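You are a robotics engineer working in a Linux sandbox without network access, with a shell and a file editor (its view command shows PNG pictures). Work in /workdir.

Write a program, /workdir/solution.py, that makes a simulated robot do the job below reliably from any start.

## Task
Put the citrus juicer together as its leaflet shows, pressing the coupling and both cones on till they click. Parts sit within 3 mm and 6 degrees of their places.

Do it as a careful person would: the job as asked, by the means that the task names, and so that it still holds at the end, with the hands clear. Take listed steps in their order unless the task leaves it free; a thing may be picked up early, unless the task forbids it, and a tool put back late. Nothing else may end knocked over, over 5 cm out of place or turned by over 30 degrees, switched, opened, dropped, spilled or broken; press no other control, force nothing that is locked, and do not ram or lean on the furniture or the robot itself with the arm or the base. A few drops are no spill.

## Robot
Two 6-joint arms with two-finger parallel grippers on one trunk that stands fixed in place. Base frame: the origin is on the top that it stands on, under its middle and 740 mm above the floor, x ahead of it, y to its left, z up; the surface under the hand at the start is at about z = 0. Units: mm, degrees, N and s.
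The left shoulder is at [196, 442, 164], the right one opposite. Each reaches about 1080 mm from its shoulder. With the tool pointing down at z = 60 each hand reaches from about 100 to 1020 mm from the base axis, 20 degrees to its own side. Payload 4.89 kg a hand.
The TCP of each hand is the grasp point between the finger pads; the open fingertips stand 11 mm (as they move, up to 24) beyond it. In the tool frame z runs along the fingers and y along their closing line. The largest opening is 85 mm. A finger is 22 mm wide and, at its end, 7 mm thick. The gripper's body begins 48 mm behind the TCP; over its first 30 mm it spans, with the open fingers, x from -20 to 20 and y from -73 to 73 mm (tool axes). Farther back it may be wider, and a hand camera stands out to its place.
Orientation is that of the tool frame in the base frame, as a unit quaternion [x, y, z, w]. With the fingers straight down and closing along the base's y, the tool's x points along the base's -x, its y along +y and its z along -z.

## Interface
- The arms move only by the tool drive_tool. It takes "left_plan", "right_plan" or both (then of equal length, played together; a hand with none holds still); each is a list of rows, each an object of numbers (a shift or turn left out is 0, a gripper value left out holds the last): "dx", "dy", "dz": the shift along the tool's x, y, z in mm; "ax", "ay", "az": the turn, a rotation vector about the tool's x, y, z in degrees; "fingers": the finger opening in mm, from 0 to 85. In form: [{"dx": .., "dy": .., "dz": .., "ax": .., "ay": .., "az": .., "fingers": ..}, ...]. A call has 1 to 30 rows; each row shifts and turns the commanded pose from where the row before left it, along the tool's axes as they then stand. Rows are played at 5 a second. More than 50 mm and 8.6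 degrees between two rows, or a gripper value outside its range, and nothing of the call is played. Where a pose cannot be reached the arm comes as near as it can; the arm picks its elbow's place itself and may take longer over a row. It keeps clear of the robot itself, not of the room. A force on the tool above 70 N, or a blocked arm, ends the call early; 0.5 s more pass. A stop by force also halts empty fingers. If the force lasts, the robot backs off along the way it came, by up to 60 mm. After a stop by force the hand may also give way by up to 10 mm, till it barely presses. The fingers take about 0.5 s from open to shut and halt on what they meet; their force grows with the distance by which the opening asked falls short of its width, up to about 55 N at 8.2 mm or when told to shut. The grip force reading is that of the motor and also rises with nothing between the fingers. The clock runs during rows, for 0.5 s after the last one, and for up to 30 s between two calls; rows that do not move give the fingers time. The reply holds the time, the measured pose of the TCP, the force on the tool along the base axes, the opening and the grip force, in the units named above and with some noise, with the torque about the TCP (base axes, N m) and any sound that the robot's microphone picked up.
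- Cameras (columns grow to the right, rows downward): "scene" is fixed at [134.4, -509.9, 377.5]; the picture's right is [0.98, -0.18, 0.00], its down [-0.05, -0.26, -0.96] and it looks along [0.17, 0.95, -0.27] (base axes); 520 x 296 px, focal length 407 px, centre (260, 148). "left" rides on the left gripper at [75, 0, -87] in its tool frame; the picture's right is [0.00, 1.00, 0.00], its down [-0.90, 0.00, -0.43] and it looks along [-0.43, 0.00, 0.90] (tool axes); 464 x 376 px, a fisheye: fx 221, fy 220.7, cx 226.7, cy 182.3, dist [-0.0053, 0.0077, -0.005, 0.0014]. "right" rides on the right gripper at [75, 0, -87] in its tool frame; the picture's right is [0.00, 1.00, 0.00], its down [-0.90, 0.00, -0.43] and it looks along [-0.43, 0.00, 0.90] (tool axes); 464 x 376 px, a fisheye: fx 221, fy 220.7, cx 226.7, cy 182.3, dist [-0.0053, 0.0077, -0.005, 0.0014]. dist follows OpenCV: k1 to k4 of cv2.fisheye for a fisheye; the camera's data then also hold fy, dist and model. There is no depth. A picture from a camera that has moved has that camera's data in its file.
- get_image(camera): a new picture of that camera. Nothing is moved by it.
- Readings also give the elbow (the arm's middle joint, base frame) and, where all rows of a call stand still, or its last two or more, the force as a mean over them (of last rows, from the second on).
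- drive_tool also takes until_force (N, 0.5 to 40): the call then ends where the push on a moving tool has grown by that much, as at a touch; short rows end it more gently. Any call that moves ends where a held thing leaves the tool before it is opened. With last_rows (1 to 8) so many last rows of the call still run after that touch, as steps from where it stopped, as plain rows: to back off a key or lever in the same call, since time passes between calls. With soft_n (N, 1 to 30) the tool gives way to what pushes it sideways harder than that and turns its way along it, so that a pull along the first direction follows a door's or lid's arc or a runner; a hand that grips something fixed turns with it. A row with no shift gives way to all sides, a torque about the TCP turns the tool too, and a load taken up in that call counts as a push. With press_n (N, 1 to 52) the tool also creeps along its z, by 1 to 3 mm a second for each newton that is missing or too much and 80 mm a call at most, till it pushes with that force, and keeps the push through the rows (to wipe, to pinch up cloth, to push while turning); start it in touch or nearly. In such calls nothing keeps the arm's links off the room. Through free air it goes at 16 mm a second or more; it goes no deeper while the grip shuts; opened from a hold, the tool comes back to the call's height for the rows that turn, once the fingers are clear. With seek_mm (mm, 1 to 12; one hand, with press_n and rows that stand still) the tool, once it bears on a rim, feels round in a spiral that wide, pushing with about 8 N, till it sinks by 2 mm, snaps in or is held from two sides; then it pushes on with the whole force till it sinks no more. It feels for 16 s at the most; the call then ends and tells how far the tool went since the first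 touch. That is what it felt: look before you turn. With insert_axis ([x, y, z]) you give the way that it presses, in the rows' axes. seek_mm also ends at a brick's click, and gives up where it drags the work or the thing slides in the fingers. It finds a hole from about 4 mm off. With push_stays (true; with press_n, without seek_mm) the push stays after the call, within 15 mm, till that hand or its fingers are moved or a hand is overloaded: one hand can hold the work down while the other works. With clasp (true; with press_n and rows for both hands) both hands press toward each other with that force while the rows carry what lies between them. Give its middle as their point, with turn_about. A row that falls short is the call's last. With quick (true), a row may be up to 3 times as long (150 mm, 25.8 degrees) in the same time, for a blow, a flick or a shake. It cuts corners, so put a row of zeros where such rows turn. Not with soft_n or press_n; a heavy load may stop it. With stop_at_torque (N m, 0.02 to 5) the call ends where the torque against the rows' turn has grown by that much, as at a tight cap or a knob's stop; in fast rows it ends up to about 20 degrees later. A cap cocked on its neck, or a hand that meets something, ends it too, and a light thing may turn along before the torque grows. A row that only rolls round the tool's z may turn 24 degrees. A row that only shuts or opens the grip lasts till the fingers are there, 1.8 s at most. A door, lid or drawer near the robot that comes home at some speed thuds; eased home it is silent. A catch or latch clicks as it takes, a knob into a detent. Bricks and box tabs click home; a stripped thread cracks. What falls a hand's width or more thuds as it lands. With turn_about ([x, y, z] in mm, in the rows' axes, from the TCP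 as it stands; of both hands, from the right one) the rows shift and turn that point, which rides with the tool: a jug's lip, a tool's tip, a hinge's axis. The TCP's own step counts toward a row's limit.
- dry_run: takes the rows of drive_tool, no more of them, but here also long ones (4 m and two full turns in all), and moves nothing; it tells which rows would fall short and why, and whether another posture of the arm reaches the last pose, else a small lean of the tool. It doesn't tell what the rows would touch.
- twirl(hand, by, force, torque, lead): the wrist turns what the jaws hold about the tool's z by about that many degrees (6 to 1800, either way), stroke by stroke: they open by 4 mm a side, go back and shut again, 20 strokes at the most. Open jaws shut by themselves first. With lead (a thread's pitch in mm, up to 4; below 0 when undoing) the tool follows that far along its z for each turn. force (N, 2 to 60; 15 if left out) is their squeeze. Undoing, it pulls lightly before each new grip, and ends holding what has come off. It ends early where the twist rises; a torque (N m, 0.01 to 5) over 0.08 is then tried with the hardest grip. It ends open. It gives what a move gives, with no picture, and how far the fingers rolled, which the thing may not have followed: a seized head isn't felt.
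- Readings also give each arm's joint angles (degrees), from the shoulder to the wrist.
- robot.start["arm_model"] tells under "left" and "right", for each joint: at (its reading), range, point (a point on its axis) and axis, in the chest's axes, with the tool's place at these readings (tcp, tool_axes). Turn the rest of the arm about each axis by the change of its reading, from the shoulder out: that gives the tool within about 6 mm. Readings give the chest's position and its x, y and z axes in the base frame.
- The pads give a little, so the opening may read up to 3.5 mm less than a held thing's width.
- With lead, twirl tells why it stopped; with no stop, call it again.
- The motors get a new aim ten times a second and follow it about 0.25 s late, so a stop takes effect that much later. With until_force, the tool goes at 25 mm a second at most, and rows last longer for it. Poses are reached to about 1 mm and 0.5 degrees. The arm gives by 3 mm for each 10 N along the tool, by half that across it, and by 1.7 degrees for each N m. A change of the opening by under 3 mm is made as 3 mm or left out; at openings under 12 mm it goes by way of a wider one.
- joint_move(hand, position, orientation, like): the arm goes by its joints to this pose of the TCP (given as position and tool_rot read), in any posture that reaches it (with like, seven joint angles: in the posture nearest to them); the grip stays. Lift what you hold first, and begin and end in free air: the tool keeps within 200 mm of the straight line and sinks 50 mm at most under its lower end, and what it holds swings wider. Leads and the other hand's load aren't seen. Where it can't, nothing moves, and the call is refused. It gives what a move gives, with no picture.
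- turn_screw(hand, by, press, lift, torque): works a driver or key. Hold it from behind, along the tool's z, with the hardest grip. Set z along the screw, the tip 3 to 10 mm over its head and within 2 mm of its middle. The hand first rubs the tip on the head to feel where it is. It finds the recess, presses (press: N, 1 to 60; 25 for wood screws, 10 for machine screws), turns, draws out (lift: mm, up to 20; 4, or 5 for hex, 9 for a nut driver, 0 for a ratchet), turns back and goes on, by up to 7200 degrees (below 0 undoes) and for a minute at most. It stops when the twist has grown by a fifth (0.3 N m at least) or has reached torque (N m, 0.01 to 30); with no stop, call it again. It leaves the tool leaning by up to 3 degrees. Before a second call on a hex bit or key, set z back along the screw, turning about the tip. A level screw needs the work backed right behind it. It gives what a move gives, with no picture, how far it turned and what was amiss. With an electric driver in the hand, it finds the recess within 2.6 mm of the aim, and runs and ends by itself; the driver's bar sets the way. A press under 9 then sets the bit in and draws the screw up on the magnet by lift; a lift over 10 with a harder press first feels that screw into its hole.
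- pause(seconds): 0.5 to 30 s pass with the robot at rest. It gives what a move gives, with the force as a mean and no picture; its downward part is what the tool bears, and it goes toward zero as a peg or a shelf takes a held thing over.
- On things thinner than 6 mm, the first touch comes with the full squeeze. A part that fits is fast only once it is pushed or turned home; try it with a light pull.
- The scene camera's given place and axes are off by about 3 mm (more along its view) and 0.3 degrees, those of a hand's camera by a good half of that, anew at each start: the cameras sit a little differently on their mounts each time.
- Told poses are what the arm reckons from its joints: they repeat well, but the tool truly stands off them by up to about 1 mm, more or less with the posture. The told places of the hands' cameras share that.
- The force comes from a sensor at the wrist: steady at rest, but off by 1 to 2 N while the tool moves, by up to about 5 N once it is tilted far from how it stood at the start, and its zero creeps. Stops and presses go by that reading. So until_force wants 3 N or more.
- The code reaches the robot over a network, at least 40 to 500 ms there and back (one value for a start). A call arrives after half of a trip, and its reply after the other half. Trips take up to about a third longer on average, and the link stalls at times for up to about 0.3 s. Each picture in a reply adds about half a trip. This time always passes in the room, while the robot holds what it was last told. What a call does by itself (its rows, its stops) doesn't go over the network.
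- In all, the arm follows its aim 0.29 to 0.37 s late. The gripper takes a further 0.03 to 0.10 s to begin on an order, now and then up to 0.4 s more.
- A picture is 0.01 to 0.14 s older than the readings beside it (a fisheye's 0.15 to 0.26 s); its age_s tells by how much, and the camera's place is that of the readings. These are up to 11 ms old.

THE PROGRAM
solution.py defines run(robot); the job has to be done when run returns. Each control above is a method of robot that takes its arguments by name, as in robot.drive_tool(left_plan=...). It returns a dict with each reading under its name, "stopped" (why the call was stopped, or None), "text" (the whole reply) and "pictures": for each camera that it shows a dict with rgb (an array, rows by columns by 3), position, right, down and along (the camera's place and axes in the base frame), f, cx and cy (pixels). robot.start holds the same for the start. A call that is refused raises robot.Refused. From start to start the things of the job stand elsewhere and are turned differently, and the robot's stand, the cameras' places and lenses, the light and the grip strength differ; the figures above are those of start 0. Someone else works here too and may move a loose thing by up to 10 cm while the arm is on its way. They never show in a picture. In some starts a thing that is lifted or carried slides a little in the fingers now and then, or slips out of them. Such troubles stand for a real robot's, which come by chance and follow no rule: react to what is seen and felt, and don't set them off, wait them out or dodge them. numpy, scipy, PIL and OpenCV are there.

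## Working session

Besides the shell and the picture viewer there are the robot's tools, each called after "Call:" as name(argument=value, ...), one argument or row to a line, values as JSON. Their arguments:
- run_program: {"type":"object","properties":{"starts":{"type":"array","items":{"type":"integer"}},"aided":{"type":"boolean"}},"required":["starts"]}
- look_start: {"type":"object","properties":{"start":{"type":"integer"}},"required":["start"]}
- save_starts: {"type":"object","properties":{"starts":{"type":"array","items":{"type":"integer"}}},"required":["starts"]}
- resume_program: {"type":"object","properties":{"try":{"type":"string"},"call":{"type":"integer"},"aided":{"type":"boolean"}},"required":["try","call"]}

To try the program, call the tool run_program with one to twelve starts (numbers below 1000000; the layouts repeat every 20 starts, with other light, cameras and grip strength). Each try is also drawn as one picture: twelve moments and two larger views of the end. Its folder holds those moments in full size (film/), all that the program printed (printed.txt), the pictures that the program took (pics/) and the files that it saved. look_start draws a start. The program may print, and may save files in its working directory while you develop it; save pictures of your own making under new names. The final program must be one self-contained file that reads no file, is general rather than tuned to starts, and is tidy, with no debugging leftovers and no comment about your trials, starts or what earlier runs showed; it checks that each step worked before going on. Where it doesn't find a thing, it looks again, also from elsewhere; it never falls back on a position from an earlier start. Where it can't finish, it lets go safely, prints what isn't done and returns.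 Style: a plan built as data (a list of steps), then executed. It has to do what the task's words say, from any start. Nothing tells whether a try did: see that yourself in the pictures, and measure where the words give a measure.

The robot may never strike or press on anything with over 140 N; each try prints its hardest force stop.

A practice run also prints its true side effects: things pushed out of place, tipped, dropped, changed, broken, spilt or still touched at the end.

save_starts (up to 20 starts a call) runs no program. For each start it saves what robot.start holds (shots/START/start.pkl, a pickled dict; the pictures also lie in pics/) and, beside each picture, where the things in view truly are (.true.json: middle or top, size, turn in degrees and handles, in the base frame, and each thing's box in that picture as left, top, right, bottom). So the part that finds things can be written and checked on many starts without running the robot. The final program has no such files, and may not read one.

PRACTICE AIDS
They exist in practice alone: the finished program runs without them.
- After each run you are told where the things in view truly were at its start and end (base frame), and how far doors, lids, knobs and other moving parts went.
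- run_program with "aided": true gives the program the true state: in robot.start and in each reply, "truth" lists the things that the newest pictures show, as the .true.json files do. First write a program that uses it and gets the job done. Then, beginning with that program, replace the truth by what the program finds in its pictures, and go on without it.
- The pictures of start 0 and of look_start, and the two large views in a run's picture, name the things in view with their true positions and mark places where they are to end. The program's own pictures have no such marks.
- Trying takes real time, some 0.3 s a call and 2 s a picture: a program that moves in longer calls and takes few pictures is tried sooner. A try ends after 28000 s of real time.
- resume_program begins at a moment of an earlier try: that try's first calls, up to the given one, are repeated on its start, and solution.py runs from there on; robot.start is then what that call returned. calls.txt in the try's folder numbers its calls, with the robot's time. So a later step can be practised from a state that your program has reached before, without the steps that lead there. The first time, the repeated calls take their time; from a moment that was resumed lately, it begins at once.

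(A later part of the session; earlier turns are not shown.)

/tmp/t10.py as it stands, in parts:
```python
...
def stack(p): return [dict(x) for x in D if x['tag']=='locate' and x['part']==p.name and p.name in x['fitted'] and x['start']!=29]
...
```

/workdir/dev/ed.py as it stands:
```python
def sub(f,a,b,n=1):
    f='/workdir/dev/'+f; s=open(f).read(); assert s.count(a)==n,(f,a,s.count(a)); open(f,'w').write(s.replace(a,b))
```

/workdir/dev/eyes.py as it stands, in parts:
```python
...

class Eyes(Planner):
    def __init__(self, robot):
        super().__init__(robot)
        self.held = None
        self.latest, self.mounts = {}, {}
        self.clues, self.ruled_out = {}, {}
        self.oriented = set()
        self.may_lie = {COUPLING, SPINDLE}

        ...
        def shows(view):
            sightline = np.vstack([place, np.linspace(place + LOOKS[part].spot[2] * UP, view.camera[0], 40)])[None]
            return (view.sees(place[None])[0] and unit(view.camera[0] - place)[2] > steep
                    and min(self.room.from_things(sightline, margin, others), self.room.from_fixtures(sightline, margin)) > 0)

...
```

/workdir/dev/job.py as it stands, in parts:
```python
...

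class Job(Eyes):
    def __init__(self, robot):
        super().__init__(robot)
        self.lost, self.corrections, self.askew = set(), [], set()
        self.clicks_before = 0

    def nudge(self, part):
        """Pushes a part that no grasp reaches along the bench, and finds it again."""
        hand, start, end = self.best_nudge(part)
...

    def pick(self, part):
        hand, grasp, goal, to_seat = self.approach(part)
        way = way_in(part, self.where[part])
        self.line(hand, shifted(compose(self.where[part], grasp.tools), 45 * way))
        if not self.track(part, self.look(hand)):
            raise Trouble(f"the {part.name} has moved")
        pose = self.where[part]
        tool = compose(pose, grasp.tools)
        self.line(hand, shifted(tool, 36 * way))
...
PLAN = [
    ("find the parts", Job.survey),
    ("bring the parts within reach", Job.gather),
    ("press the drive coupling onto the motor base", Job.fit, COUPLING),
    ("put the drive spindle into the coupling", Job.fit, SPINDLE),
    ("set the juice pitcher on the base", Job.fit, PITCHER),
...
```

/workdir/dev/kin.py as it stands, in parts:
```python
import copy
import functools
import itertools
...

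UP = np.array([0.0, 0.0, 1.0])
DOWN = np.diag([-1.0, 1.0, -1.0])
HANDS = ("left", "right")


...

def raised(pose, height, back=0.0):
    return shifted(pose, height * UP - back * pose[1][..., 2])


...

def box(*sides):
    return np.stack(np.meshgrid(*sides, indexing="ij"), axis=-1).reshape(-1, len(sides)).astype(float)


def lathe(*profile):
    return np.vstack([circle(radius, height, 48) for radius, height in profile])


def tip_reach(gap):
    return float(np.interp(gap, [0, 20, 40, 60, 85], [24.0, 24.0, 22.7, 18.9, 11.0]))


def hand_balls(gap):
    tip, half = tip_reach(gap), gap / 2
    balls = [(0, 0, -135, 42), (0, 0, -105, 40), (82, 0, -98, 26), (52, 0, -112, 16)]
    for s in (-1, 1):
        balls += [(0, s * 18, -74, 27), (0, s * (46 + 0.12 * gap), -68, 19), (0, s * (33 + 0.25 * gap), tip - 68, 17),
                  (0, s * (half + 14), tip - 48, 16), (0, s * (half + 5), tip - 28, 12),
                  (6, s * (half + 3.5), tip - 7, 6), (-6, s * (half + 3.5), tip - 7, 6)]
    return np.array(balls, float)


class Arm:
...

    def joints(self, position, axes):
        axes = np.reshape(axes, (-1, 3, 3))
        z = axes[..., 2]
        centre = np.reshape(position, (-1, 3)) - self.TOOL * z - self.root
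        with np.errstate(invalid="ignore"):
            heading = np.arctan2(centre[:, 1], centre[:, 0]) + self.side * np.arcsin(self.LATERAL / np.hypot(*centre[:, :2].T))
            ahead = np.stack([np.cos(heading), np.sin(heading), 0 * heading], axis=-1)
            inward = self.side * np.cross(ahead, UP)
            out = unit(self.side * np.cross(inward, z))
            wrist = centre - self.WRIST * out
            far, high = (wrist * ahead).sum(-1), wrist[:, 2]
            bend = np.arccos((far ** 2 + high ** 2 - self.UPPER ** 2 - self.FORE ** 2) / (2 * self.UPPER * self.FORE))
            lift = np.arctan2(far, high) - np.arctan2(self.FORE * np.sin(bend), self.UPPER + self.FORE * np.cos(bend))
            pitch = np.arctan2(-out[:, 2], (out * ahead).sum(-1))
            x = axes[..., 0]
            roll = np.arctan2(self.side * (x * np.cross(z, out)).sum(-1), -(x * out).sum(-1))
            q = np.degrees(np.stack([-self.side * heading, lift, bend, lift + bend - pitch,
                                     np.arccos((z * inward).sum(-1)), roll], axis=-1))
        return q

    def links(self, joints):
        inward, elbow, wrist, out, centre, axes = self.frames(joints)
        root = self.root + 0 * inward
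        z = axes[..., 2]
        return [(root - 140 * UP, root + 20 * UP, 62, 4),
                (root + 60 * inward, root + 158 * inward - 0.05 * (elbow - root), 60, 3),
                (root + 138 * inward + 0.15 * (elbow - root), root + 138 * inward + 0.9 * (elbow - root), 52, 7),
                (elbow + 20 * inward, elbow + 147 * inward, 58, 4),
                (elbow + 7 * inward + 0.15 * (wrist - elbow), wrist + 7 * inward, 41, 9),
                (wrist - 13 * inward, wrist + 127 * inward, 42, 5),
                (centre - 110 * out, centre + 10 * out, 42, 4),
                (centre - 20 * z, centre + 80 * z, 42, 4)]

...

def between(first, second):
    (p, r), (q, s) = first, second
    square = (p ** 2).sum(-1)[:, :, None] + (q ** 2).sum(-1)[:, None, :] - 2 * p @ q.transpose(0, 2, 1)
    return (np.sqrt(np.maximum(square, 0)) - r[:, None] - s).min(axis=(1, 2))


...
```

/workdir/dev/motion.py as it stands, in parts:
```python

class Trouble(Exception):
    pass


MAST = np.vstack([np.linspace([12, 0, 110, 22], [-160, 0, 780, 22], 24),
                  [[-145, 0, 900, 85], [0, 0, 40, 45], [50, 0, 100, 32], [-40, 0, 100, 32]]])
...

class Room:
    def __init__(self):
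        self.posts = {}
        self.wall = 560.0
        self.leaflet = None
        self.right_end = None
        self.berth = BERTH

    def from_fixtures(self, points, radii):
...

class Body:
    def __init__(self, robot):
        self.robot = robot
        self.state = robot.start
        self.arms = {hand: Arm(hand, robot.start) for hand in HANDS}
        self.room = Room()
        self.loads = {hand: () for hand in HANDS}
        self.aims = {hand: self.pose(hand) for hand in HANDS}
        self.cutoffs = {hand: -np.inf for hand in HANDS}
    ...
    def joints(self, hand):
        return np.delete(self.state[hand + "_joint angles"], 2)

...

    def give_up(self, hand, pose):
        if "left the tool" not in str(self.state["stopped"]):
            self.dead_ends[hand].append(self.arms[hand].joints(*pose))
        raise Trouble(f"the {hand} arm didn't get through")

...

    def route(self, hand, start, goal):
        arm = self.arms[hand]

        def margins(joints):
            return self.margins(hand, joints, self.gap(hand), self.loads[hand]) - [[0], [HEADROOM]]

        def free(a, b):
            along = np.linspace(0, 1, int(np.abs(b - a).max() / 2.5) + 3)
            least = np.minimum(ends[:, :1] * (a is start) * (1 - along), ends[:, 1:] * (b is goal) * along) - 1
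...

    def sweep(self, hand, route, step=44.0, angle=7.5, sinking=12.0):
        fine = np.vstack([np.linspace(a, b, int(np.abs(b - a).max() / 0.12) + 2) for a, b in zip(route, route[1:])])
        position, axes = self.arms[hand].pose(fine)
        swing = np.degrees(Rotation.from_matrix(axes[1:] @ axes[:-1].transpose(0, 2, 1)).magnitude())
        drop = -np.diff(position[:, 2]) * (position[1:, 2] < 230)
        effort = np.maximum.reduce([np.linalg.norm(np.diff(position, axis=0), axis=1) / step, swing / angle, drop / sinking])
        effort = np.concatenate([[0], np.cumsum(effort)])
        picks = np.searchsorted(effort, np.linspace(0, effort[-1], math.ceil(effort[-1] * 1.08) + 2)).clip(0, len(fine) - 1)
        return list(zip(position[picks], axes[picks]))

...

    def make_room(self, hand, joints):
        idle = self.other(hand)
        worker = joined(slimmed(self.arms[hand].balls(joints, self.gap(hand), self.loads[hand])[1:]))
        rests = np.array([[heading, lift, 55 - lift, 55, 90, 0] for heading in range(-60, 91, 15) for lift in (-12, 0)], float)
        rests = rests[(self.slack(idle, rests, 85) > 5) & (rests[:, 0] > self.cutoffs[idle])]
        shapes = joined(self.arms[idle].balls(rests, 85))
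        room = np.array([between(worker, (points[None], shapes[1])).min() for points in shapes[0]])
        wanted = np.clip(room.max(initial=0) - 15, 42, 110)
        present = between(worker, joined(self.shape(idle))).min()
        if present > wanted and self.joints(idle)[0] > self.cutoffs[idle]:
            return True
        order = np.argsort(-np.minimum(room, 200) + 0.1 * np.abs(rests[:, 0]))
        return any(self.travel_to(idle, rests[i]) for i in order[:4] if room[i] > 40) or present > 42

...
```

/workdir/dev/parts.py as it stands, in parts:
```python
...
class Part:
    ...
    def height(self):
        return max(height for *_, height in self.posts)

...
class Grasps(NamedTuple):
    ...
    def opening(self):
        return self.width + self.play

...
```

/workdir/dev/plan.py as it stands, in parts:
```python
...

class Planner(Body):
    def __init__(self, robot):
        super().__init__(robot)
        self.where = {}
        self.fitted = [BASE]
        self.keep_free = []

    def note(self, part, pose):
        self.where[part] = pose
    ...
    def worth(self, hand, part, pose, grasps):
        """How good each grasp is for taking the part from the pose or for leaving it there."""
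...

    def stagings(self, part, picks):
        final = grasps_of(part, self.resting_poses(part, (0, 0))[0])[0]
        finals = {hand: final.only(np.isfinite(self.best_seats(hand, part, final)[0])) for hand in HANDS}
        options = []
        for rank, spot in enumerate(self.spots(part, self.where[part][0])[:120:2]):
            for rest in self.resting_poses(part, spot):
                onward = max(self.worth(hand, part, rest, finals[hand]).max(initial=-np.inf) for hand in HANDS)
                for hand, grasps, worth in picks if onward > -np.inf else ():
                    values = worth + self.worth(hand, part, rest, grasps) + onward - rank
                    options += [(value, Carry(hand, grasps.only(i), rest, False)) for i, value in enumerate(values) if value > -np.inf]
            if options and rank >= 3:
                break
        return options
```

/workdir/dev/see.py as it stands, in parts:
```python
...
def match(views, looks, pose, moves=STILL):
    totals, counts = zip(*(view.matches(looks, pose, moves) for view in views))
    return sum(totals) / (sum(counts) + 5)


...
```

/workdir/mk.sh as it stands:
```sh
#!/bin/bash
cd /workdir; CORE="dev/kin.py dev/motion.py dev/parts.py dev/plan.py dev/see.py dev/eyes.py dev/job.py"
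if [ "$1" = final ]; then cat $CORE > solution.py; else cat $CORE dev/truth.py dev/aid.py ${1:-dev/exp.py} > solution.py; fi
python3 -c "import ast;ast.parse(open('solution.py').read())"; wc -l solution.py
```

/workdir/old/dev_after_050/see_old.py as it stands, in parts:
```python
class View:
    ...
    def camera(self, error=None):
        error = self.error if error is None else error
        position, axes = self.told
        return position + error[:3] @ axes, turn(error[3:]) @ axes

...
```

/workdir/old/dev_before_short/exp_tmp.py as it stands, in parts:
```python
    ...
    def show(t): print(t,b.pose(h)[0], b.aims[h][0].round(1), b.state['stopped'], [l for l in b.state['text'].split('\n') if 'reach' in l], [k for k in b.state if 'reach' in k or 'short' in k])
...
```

```bash
cd /workdir && ./mk.sh final && cp solution.py /tmp/before_tidy.py && awk 'length>120{print FILENAME":"FNR": "$0}' dev/{kin,motion,parts,plan,see,eyes,job}.py; which black ruff yapf autopep8 flake8 pyflakes 2>/dev/null
```

```text
2017 solution.py
dev/kin.py:143:             heading = np.arctan2(centre[:, 1], centre[:, 0]) + self.side * np.arcsin(self.LATERAL / np.hypot(*centre[:, :2].T))
dev/motion.py:42:         return [thing for thing, posts in self.posts.items() if any(math.dist(post[:2], point[:2]) < post[2] + 4 for post in posts)]
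dev/motion.py:47:         for px, py, radius, height in [post for thing, posts in self.posts.items() if thing not in skip for post in posts]:
dev/motion.py:103:         """For each posture, its least clearance from things and from the robot itself, and its height over the bench."""
dev/motion.py:107:         valid = ((joints >= np.minimum(arm.low, self.joints(hand))) & (joints <= np.maximum(arm.high, self.joints(hand)))).all(axis=1)
dev/motion.py:155:         """Moves straight toward the pose, which takes several goes close to the robot's own body; tells whether it was stopped."""
dev/motion.py:193:             shapes = [self.arms[hand].balls(self.joints(hand), opening)[-2] for opening in np.linspace(self.gap(hand), gap, 5)]
dev/motion.py:219:             position = position + self.random.normal(0, 3 * spread, (60, 3)) + UP * self.random.uniform(20, 220, (60, 1))
dev/motion.py:247:         effort = np.maximum.reduce([np.linalg.norm(np.diff(position, axis=0), axis=1) / step, swing / angle, drop / sinking])
dev/motion.py:249:         picks = np.searchsorted(effort, np.linspace(0, effort[-1], math.ceil(effort[-1] * 1.08) + 2)).clip(0, len(fine) - 1)
dev/motion.py:278:         rests = np.array([[heading, lift, 55 - lift, 55, 90, 0] for heading in range(-60, 91, 15) for lift in (-12, 0)], float)
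dev/parts.py:37: RING = Part("pulp control ring", ((0, 45, 3), (38, 10, 23)), 109, 114, 3.2, 6, 15, (0, 10, 20, 30, 40), 3.5, (), (166, 3), (82,))
dev/parts.py:38: LIME = Part("lime cone", ((0, 22, 18), (0, 15, 34)), 116, 130, 10, 36, 3, (0, 10, 20, 30, 38, 45), 20, (12, 31), (115, 15), (30, 42))
dev/parts.py:39: LEMON = Part("lemon cone", ((0, 28, 26), (0, 20, 46)), 119, 135, 11, 56, 3, (0, 10, 20, 30, 38, 45), 20, (16, 42), (122, 20), (25, 38))
dev/parts.py:117:         return [(*(pose[0] + share * part.height * pose[1][:, 2])[:2], part.radius + 3, top) for share in (0.2, 0.5, 0.8)]
dev/parts.py:119:     return [(*(pose[0] + pose[1] @ [offset, 0, height / 2])[:2], radius + slant * height / 2, foot + height + slant * (abs(offset) + radius))
dev/parts.py:128:             balls += [(*point, 1.15 * size) for point in circle(radius - size, level, 10 if radius > size else 1) + [offset, 0, 0]]
dev/parts.py:158:     return Grasps(stacked([tool_on(point + side * rz(azimuth)[:, 1], azimuth, lean, width) for lean, azimuth, side in choices]),
dev/parts.py:170:         depth = min((part.radius - 1 - FINGER_HALF * abs(math.sin(math.radians(tilt)))) / math.cos(math.radians(tilt)), 8)
dev/parts.py:189:         return [side_grasps(part, height, (45, 38, 52, 31, 59), True), side_grasps(part, height, (0, 15, -15, 30, -30, 45, -45), False),
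dev/plan.py:41:         """Which postures are on this side of a juicer that stands in the shoulder's way, and unlike those that weren't reached."""
dev/plan.py:67:             return room + 4 * np.minimum(self.from_juicer(tools, grasps.opening), 3) - 20 * np.abs(tools[1][:, 2, 1]) - grasps.prices
dev/plan.py:95:         """The poses that the part may take in the juicer, those that turn it least first; for a toppled one, those that stand it up."""
dev/plan.py:102:         yaws = sorted(yaws, key=lambda yaw: abs(wrap(yaw - yaw_of(self.where[part]) - 180 * is_lying(self.where[part]))))
dev/plan.py:108:         return np.minimum.reduce([self.room.from_things(spots[:, None], 0, {part}), self.room.from_fixtures(spots[:, None], 0),
dev/plan.py:109:                                   *(np.linalg.norm((spots - place)[:, :2], axis=1) - 170 for place in shunned)]) - part.size
dev/plan.py:139:         return [(hand, grasps.only(worth > -np.inf), worth[worth > -np.inf]) for hand, grasps, worth in picks if worth.max() > -np.inf]
dev/plan.py:162:             start, halfway, end = (shifted(tips.tools, middle + (along - part.size) * way) for along in (-30, far / 2, far - 10))
dev/plan.py:163:             worth = self.room_for(hand, start, 0, ()) + sum(self.room_for(hand, tools, 0, {part}) for tools in (halfway, end)) - tips.prices
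dev/plan.py:166:                 options.append((worth[best] / 3 + self.prospects(part, path[-1]), hand, pick_out(start, best), pick_out(end, best)))
dev/plan.py:194:                     options += [(value, Carry(hand, grasps.only(i), rest, False)) for i, value in enumerate(values) if value > -np.inf]
dev/see.py:23:     BASKET: Look((None, 60.5, 25.5), [(lathe((62.6, 25.7)), LIGHT), (lathe((59.5, 25.5)), DARK), (lathe((6.8, 7.4)), DARK)], 0.17),
dev/see.py:27:     RING: Look((((5, 33), (0.2, 9), ANY), 44, 2), [(lathe((44.7, 0), (44.7, 3)), ORANGE), (lathe((11.2, 1.5)), BLUE)], 0.5,
dev/see.py:30:     LEMON: Look((((38, 64), (0.5, 9), ANY), 27, 14), [(lathe((28, 0), (27.3, 13), (22, 26), (13.6, 38), (2, 46)), YELLOW)], 0.55),
dev/see.py:36:     PITCHER: Look((None, 56.5, 59.5), [(lathe((58.3, 59.5)), LIGHT), (lathe((54.8, 59.5)), DARK), (lathe((48.3, 2.5)), LIGHT),
dev/see.py:40:     SPINDLE: Look((GLINTING, 20, 7), [(lathe((5, 0), (5.4, 18), (5.4, 40)), LIGHT), (lathe((2.8, 18), (2.8, 54)), LIGHT)], 0.2)}
dev/see.py:43: BASKET_EDGES = ((62.6, 25.7, 1, True), (62.6, 16, -1, True), (49.5, 0, -1, True), (59.5, 25.5, 1, False), (52.5, 18, 1, False))
dev/see.py:56:     length = np.append(0, np.cumsum(np.linalg.norm(np.diff(flat[hull], axis=0), axis=1))) * np.linalg.norm(points.mean(axis=0) - eye)
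dev/see.py:131:             self.fields[blur] = blur * cv2.GaussianBlur(doubled(self.slopes(LIGHT)) * self.shown[..., None], (0, 0), blur)
dev/see.py:134:         return -(self.sample(self.fields[blur], pixels) * doubled(tangents)).sum(axis=-1), self.sample(self.shown, pixels)
dev/see.py:146:             colours, weights = self.from_above(self.rgb, np.arange(120, 500, 10), self.camera[0][1] + np.arange(-400, 400, 10))
dev/see.py:164:         """How well the outlines lie on edges of the picture after each small move, and how many of their points show."""
dev/see.py:189:     """The pose after the step (a shift and a turn about the pivot, in its own axes) that matches best, and its match."""
dev/see.py:204:         pose, score = best_step(views, looks, pose, box(*(np.linspace(-1, 1, 2 * count + 1) for count in counts)) @ spans, pivot)
dev/see.py:264:         result[0, first:first + 5], result[1, first:first + 5] = view.matches(marks, (position, slant @ rz(YAWS[first + 2])), moves)
dev/see.py:285:         facing = (face * (rays * poses[1][:, None, :, 2]).sum(axis=-1) > 0) | outside & ((rays * outward).sum(axis=-1) > 0)
dev/eyes.py:93:         prices = (30 * (1 - shown) + aside / 60 + distance / 25 + np.degrees(np.arccos(np.minimum(ways @ toward, 1))) / 4
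dev/eyes.py:107:         options = [option for hand in hands if hand in self.mounts for option in self.vantages(hand, points, unit(toward), distances, axes)]
dev/eyes.py:121:             if self.slack(hand, self.arms[hand].joints(*station), 85, partner=False)[0] >= 0 and self.travel(hand, station):
dev/eyes.py:172:                     and min(self.room.from_things(sightline, margin, others), self.room.from_fixtures(sightline, margin)) > 0)
dev/eyes.py:186:             fits = [refine(part, near, guess, 8, 35) for guess in guesses(part, *place[:2], level, part in self.may_lie)]
dev/eyes.py:198:         may_perch = near[2] > 50 and part not in (*self.fitted, SPINDLE) and math.dist(near[:2], self.where[BASE][0][:2]) < 130
dev/eyes.py:213:         return [view for side in (0, 120, 240) if (view := self.inspect(points, toward + 0.45 * rz(side)[:, 0], distances))]
dev/eyes.py:232:             tries = states[np.argsort(-scores)[:kept]] + self.random.normal(0, size, (60, kept, 5)) * (np.arange(60) > 0)[:, None, None]
dev/eyes.py:250:         leads = [lead for rise in (0, 15, 30) for lead in sightings(views, LOOKS[part].spot, x + span, y + span, part.seat + rise)]
dev/eyes.py:253:             poses += [raised(guess, place[2]) for guess in guesses(part, *place[:2], 0, part in (COUPLING, LIME, LEMON))]
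dev/eyes.py:272:             found = self.place_basket(views, middle_of(part, pose), 25) and any(shows_slots(view, self.where[part]) for view in views)
dev/eyes.py:281:         """What the part is measured by: the bright spindle hardly shows when it stands, and the basket hides what is below."""
dev/eyes.py:307:         news = sum(lettering(view, position) if part is BASE else bearings(view, LOOKS[part].marks, position, slant) for view in views)
dev/eyes.py:315:             self.note(part, (self.where[part][0], slant @ rz(YAWS[best] + (after - before) / (2 * at - before - after + 1e-6))))
dev/job.py:158:         """Presses down in short steps, giving way to the side, until something clicks or the force reaches the limit."""
dev/job.py:216:             stops = [(self.aims[hand][0], above)] * 2 + [(spot, above)] * 2 + [(spot, rim + 0.5)] + [(spot, rim - 1.3)] * 2
dev/job.py:250:         if not -3.5 < short < (part.entered if part.click_at else min(part.entered, 7.5 if part in (SPINDLE, PITCHER) else 4)):
dev/job.py:279:         return np.mean([wrap(yaw_of(self.where[key]) - yaw_of(self.where[part])) for key in (BASE, PITCHER) if key is not part])
dev/job.py:334:         """Moves loose parts away from one that they hem in; where that isn't enough, the hand may pass closer by things."""
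```

```bash
cd /workdir && cat > /tmp/e.py <<'E'
exec(open('/workdir/dev/ed.py').read())
def doc(f,head,text):
    s=open('/workdir/dev/'+f).read(); assert s.count(head+'\n')==1,(f,head,s.count(head+'\n'))
    ind=' '*(len(head)-len(head.lstrip())+4)
    gap='\n' if head.startswith('class') else ''
    open('/workdir/dev/'+f,'w').write(s.replace(head+'\n',f'{head}\n{ind}"""{text}"""\n{gap}'))
def heading(f,text):
    s=open('/workdir/dev/'+f).read(); assert s.startswith('\n\n')
    open('/workdir/dev/'+f,'w').write('\n\n# ---- '+text+' '+'-'*(112-len(text))+'\n\n'+s[2:] if not s[2:].startswith(('class','def')) else '\n\n# ---- '+text+' '+'-'*(112-len(text))+'\n\n\n'+s[2:])
sub('kin.py','import copy\n','''"""Puts the citrus juicer together as its leaflet shows.

The job is the list PLAN at the end of this file. The hand cameras find the parts by matching their outlines; each
part is carried on a path that keeps clear of everything known, felt into its seat, pressed till it clicks where it
has to, and looked at again. A part that slips, falls or has been moved is sought anew.

Lengths are in mm, angles in degrees and forces in N. A pose is a pair of a position and a rotation matrix, in the
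base frame unless said otherwise; most functions also take stacks of poses.
"""

import copy
''')
sub('kin.py','UP = np.array([0.0, 0.0, 1.0])\n','# ---- Geometry and the arms '+'-'*91+'\n\nUP = np.array([0.0, 0.0, 1.0])\n')
heading('motion.py','Moving without touching anything')
heading('parts.py','The parts and the ways to grasp them')
heading('plan.py','Choosing hands, grasps and places')
heading('see.py','Reading pictures')
heading('eyes.py','Finding the parts')
heading('job.py','The job')
doc('kin.py','def tip_reach(gap):','How far the fingertips stand beyond the TCP at that opening.')
doc('kin.py','def hand_balls(gap):','Balls (x, y, z, radius in the tool frame) that enclose the gripper and its camera.')
doc('kin.py','def lathe(*profile):','Points on a round body, from pairs of radius and height.')
doc('kin.py','def box(*sides):','The points of the grid with these values along its axes.')
doc('kin.py','def raised(pose, height, back=0.0):','The pose lifted, and drawn back along its own z.')
doc('kin.py','    def joints(self, position, axes):','The elbow-up posture for each tool pose; NaN where it is too far.')
doc('kin.py','    def links(self, joints):','For each link its two ends, its radius and the number of balls that stand for it.')
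doc('kin.py','def between(first, second):','The least gap between two sets of balls, for each posture.')
sub('motion.py','class Trouble(Exception):\n    pass\n','class Trouble(Exception):\n    """A step didn\'t work out."""\n')
sub('motion.py','MAST = np.vstack(','# Balls that enclose the robot\'s trunk and mast.\nMAST = np.vstack(')
doc('motion.py','class Room:','What the arms keep clear of: the wall, the leaflet, the bench\'s far side, and the parts as upright posts.')
doc('motion.py','class Body:','The two arms: their readings, their clearances and their moves.')
doc('motion.py','    def route(self, hand, start, goal):','Postures from start to goal between which the arm stays clear, or None.')
doc('motion.py','    def sweep(self, hand, route, step=44.0, angle=7.5, sinking=12.0):','The route as tool poses that are a row apart, closer where the tool sinks toward the bench.')
doc('motion.py','    def give_up(self, hand, pose):','Ends the attempt; unless a slip was the reason, postures like this one are avoided in the next.')
doc('motion.py','    def make_room(self, hand, joints):','Moves the other arm away from the postures that this one will take; tells whether there is room.')
doc('plan.py','class Planner(Body):','Keeps where the parts are, and rates the ways to take them.')
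doc('plan.py','    def stagings(self, part, picks):','Carries to free places from which the part can go on to its seat, with their worth.')
doc('eyes.py','class Eyes(Planner):','Takes the cameras to where they see well, and notes what they show.')
doc('job.py','class Job(Eyes):','The steps of the plan, and the handling that they are made of.')
doc('job.py','    def pick(self, part):','Grips and lifts the part; returns where it is to go, and whether that is its seat.')
sub('motion.py','For each posture, its least clearance from things and from the robot itself, and its height over the bench.','For each posture, its least clearance from things and the robot itself, and its height over the bench.')
sub('motion.py',"Moves straight toward the pose, which takes several goes close to the robot's own body; tells whether it was stopped.","Moves straight toward the pose, in several goes near the robot's own body; tells whether it was stopped.")
sub('plan.py',"Which postures are on this side of a juicer that stands in the shoulder's way, and unlike those that weren't reached.","Which postures are on this side of a juicer in the shoulder's way, and unlike those that weren't reached.")
sub('plan.py',"The poses that the part may take in the juicer, those that turn it least first; for a toppled one, those that stand it up.","The part's possible poses in the juicer, the least turned first; if it is toppled, those that stand it up.")
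sub('see.py',"How well the outlines lie on edges of the picture after each small move, and how many of their points show.","How well the outlines lie on the picture's edges after each small move, and how many of their points show.")
sub('see.py',"The pose after the step (a shift and a turn about the pivot, in its own axes) that matches best, and its match.","The pose after the step (a shift and a turn about the pivot, in its axes) that matches best, and its match.")
sub('eyes.py',"What the part is measured by: the bright spindle hardly shows when it stands, and the basket hides what is below.","What the part is measured by: a standing spindle hardly shows, and the basket hides what is below it.")
sub('job.py',"Presses down in short steps, giving way to the side, until something clicks or the force reaches the limit.","Presses down in short steps, giving way to the side, till something clicks or the force is at the limit.")
sub('job.py',"Moves loose parts away from one that they hem in; where that isn't enough, the hand may pass closer by things.","Moves loose parts away from one that they hem in; if that isn't enough, the hand may pass closer by things.")
E
python3 /tmp/e.py
cat > /tmp/wrapl.py <<'E'
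import tokenize,io
for f in 'kin motion parts plan see eyes job'.split():
    p=f'/workdir/dev/{f}.py'; skip=set()
    while True:
        src=open(p).read(); L=src.split('\n')
        todo=[i for i,l in enumerate(L) if len(l)>120 and l not in skip]
        if not todo: break
        i=todo[0]; stack=[]; c=[]; prev=None; infs=0
        for t in tokenize.generate_tokens(io.StringIO(src).readline):
            if t.start[0]>i+1: break
            if t.start[0]==i+1 and stack and prev.start[0]==i+1 and t.string and t.type not in(tokenize.NL,tokenize.NEWLINE):
                ind=stack[-1]+1; kind=None
                if t.string=='for': kind=0
                elif t.string in('if','and','or','else') : kind=1
                elif prev.string==',' and t.string not in ')]}': kind=1.5
                elif t.string in '+-' and L[i][t.end[1]]==' ': kind=2.5
                a,b=L[i][:t.start[1]].rstrip(),' '*ind+L[i][t.start[1]:]
                if kind is not None and len(a)<=120 and len(b)<=120 and len(b.strip())>8: c.append((len(stack)*3+kind+max(len(a),len(b))/200,a,b))
            if t.type==tokenize.OP and t.string in '([{': stack.append(t.start[1])
            if t.type==tokenize.OP and t.string in ')]}': stack.pop()
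            prev=t
        if not c or min(c)[0]>8.5: print('HAND',f,i+1,L[i]); skip.add(L[i]); continue
        _,a,b=min(c); L[i:i+1]=[a,b]; open(p,'w').write('\n'.join(L)); print(a[-70:],'\n   >>',len(b)-len(b.lstrip()),b.strip())
E
python3 /tmp/wrapl.py
```

```text
            heading = np.arctan2(centre[:, 1], 
   >> 33 centre[:, 0]) + self.side * np.arcsin(self.LATERAL / np.hypot(*centre[:, :2].T))
        return [thing for thing, posts in self.posts.items() 
   >> 16 if any(math.dist(post[:2], point[:2]) < post[2] + 4 for post in posts)]
t in [post for thing, posts in self.posts.items() if thing not in skip 
   >> 39 for post in posts]:
HAND motion 117         valid = ((joints >= np.minimum(arm.low, self.joints(hand))) & (joints <= np.maximum(arm.high, self.joints(hand)))).all(axis=1)
       shapes = [self.arms[hand].balls(self.joints(hand), opening)[-2] 
   >> 22 for opening in np.linspace(self.gap(hand), gap, 5)]
            position = position + self.random.normal(0, 3 * spread, 
   >> 53 (60, 3)) + UP * self.random.uniform(20, 220, (60, 1))
imum.reduce([np.linalg.norm(np.diff(position, axis=0), axis=1) / step, 
   >> 36 swing / angle, drop / sinking])
        picks = np.searchsorted(effort, 
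   >> 32 np.linspace(0, effort[-1], math.ceil(effort[-1] * 1.08) + 2)).clip(0, len(fine) - 1)
        rests = np.array([[heading, lift, 55 - lift, 55, 90, 0] 
   >> 26 for heading in range(-60, 91, 15) for lift in (-12, 0)], float)
RING = Part("pulp control ring", ((0, 45, 3), (38, 10, 23)), 109, 114, 
   >> 12 3.2, 6, 15, (0, 10, 20, 30, 40), 3.5, (), (166, 3), (82,))
E = Part("lime cone", ((0, 22, 18), (0, 15, 34)), 116, 130, 10, 36, 3, 
   >> 12 (0, 10, 20, 30, 38, 45), 20, (12, 31), (115, 15), (30, 42))
MON = Part("lemon cone", ((0, 28, 26), (0, 20, 46)), 119, 135, 11, 56, 
   >> 13 3, (0, 10, 20, 30, 38, 45), 20, (16, 42), (122, 20), (25, 38))
e[0] + share * part.height * pose[1][:, 2])[:2], part.radius + 3, top) 
   >> 16 for share in (0.2, 0.5, 0.8)]
    return [(*(pose[0] + pose[1] @ [offset, 0, height / 2])[:2], 
   >> 13 radius + slant * height / 2, foot + height + slant * (abs(offset) + radius))
            balls += [(*point, 1.15 * size) 
   >> 22 for point in circle(radius - size, level, 10 if radius > size else 1) + [offset, 0, 0]]
HAND parts 166     return Grasps(stacked([tool_on(point + side * rz(azimuth)[:, 1], azimuth, lean, width) for lean, azimuth, side in choices]),
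HAND parts 178         depth = min((part.radius - 1 - FINGER_HALF * abs(math.sin(math.radians(tilt)))) / math.cos(math.radians(tilt)), 8)
        return [side_grasps(part, height, (45, 38, 52, 31, 59), True), 
   >> 16 side_grasps(part, height, (0, 15, -15, 30, -30, 45, -45), False),
 return room + 4 * np.minimum(self.from_juicer(tools, grasps.opening), 
   >> 41 3) - 20 * np.abs(tools[1][:, 2, 1]) - grasps.prices
        yaws = sorted(yaws, 
   >> 22 key=lambda yaw: abs(wrap(yaw - yaw_of(self.where[part]) - 180 * is_lying(self.where[part]))))
n np.minimum.reduce([self.room.from_things(spots[:, None], 0, {part}), 
   >> 34 self.room.from_fixtures(spots[:, None], 0),
HAND plan 116                                   *(np.linalg.norm((spots - place)[:, :2], axis=1) - 170 for place in shunned)]) - part.size
  return [(hand, grasps.only(worth > -np.inf), worth[worth > -np.inf]) 
   >> 16 for hand, grasps, worth in picks if worth.max() > -np.inf]
alfway, end = (shifted(tips.tools, middle + (along - part.size) * way) 
   >> 35 for along in (-30, far / 2, far - 10))
om_for(hand, start, 0, ()) + sum(self.room_for(hand, tools, 0, {part}) 
   >> 60 for tools in (halfway, end)) - tips.prices
     options.append((worth[best] / 3 + self.prospects(part, path[-1]), 
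   >> 32 hand, pick_out(start, best), pick_out(end, best)))
         options += [(value, Carry(hand, grasps.only(i), rest, False)) 
   >> 32 for i, value in enumerate(values) if value > -np.inf]
    BASKET: Look((None, 60.5, 25.5), 
   >> 17 [(lathe((62.6, 25.7)), LIGHT), (lathe((59.5, 25.5)), DARK), (lathe((6.8, 7.4)), DARK)], 0.17),
    RING: Look((((5, 33), (0.2, 9), ANY), 44, 2), 
   >> 15 [(lathe((44.7, 0), (44.7, 3)), ORANGE), (lathe((11.2, 1.5)), BLUE)], 0.5,
    LEMON: Look((((38, 64), (0.5, 9), ANY), 27, 14), 
   >> 16 [(lathe((28, 0), (27.3, 13), (22, 26), (13.6, 38), (2, 46)), YELLOW)], 0.55),
    PITCHER: Look((None, 56.5, 59.5), 
   >> 18 [(lathe((58.3, 59.5)), LIGHT), (lathe((54.8, 59.5)), DARK), (lathe((48.3, 2.5)), LIGHT),
    SPINDLE: Look((GLINTING, 20, 7), 
   >> 18 [(lathe((5, 0), (5.4, 18), (5.4, 40)), LIGHT), (lathe((2.8, 18), (2.8, 54)), LIGHT)], 0.2)}
S = ((62.6, 25.7, 1, True), (62.6, 16, -1, True), (49.5, 0, -1, True), 
   >> 16 (59.5, 25.5, 1, False), (52.5, 18, 1, False))
HAND see 64     length = np.append(0, np.cumsum(np.linalg.norm(np.diff(flat[hull], axis=0), axis=1))) * np.linalg.norm(points.mean(axis=0) - eye)
 cv2.GaussianBlur(doubled(self.slopes(LIGHT)) * self.shown[..., None], 
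   >> 56 (0, 0), blur)
        return -(self.sample(self.fields[blur], 
   >> 29 pixels) * doubled(tangents)).sum(axis=-1), self.sample(self.shown, pixels)
 colours, weights = self.from_above(self.rgb, np.arange(120, 500, 10), 
   >> 47 self.camera[0][1] + np.arange(-400, 400, 10))
        pose, score = best_step(views, looks, pose, 
   >> 32 box(*(np.linspace(-1, 1, 2 * count + 1) for count in counts)) @ spans, pivot)
        result[0, first:first 
   >> 15 + 5], result[1, first:first + 5] = view.matches(marks, (position, slant @ rz(YAWS[first + 2])), moves)
HAND see 298         facing = (face * (rays * poses[1][:, None, :, 2]).sum(axis=-1) > 0) | outside & ((rays * outward).sum(axis=-1) > 0)
        prices = (30 * (1 - shown) + aside / 60 + distance / 25 
   >> 18 + np.degrees(np.arccos(np.minimum(ways @ toward, 1))) / 4
        options = [option for hand in hands if hand in self.mounts 
   >> 19 for option in self.vantages(hand, points, unit(toward), distances, axes)]
            if self.slack(hand, self.arms[hand].joints(*station), 85, 
   >> 26 partner=False)[0] >= 0 and self.travel(hand, station):
             and min(self.room.from_things(sightline, margin, others), 
   >> 28 self.room.from_fixtures(sightline, margin)) > 0)
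            fits = [refine(part, near, guess, 8, 35) 
   >> 20 for guess in guesses(part, *place[:2], level, part in self.may_lie)]
        may_perch = near[2] > 50 and part not in (*self.fitted, 
   >> 50 SPINDLE) and math.dist(near[:2], self.where[BASE][0][:2]) < 130
        return [view 
   >> 16 for side in (0, 120, 240) if (view := self.inspect(points, toward + 0.45 * rz(side)[:, 0], distances))]
HAND eyes 243             tries = states[np.argsort(-scores)[:kept]] + self.random.normal(0, size, (60, kept, 5)) * (np.arange(60) > 0)[:, None, None]
        leads = [lead for rise in (0, 15, 30) 
   >> 17 for lead in sightings(views, LOOKS[part].spot, x + span, y + span, part.seat + rise)]
            poses += [raised(guess, place[2]) 
   >> 22 for guess in guesses(part, *place[:2], 0, part in (COUPLING, LIME, LEMON))]
middle_of(part, pose), 25) and any(shows_slots(view, self.where[part]) 
   >> 80 for view in views)
f part is BASE else bearings(view, LOOKS[part].marks, position, slant) 
   >> 19 for view in views)
            self.note(part, (self.where[part][0], 
   >> 29 slant @ rz(YAWS[best] + (after - before) / (2 * at - before - after + 1e-6))))
            stops = [(self.aims[hand][0], 
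   >> 22 above)] * 2 + [(spot, above)] * 2 + [(spot, rim + 0.5)] + [(spot, rim - 1.3)] * 2
        if not -3.5 < short < (part.entered if part.click_at 
   >> 31 else min(part.entered, 7.5 if part in (SPINDLE, PITCHER) else 4)):
turn np.mean([wrap(yaw_of(self.where[key]) - yaw_of(self.where[part])) 
   >> 24 for key in (BASE, PITCHER) if key is not part])
HAND job 343         """Moves loose parts away from one that they hem in; if that isn't enough, the hand may pass closer by things."""
```

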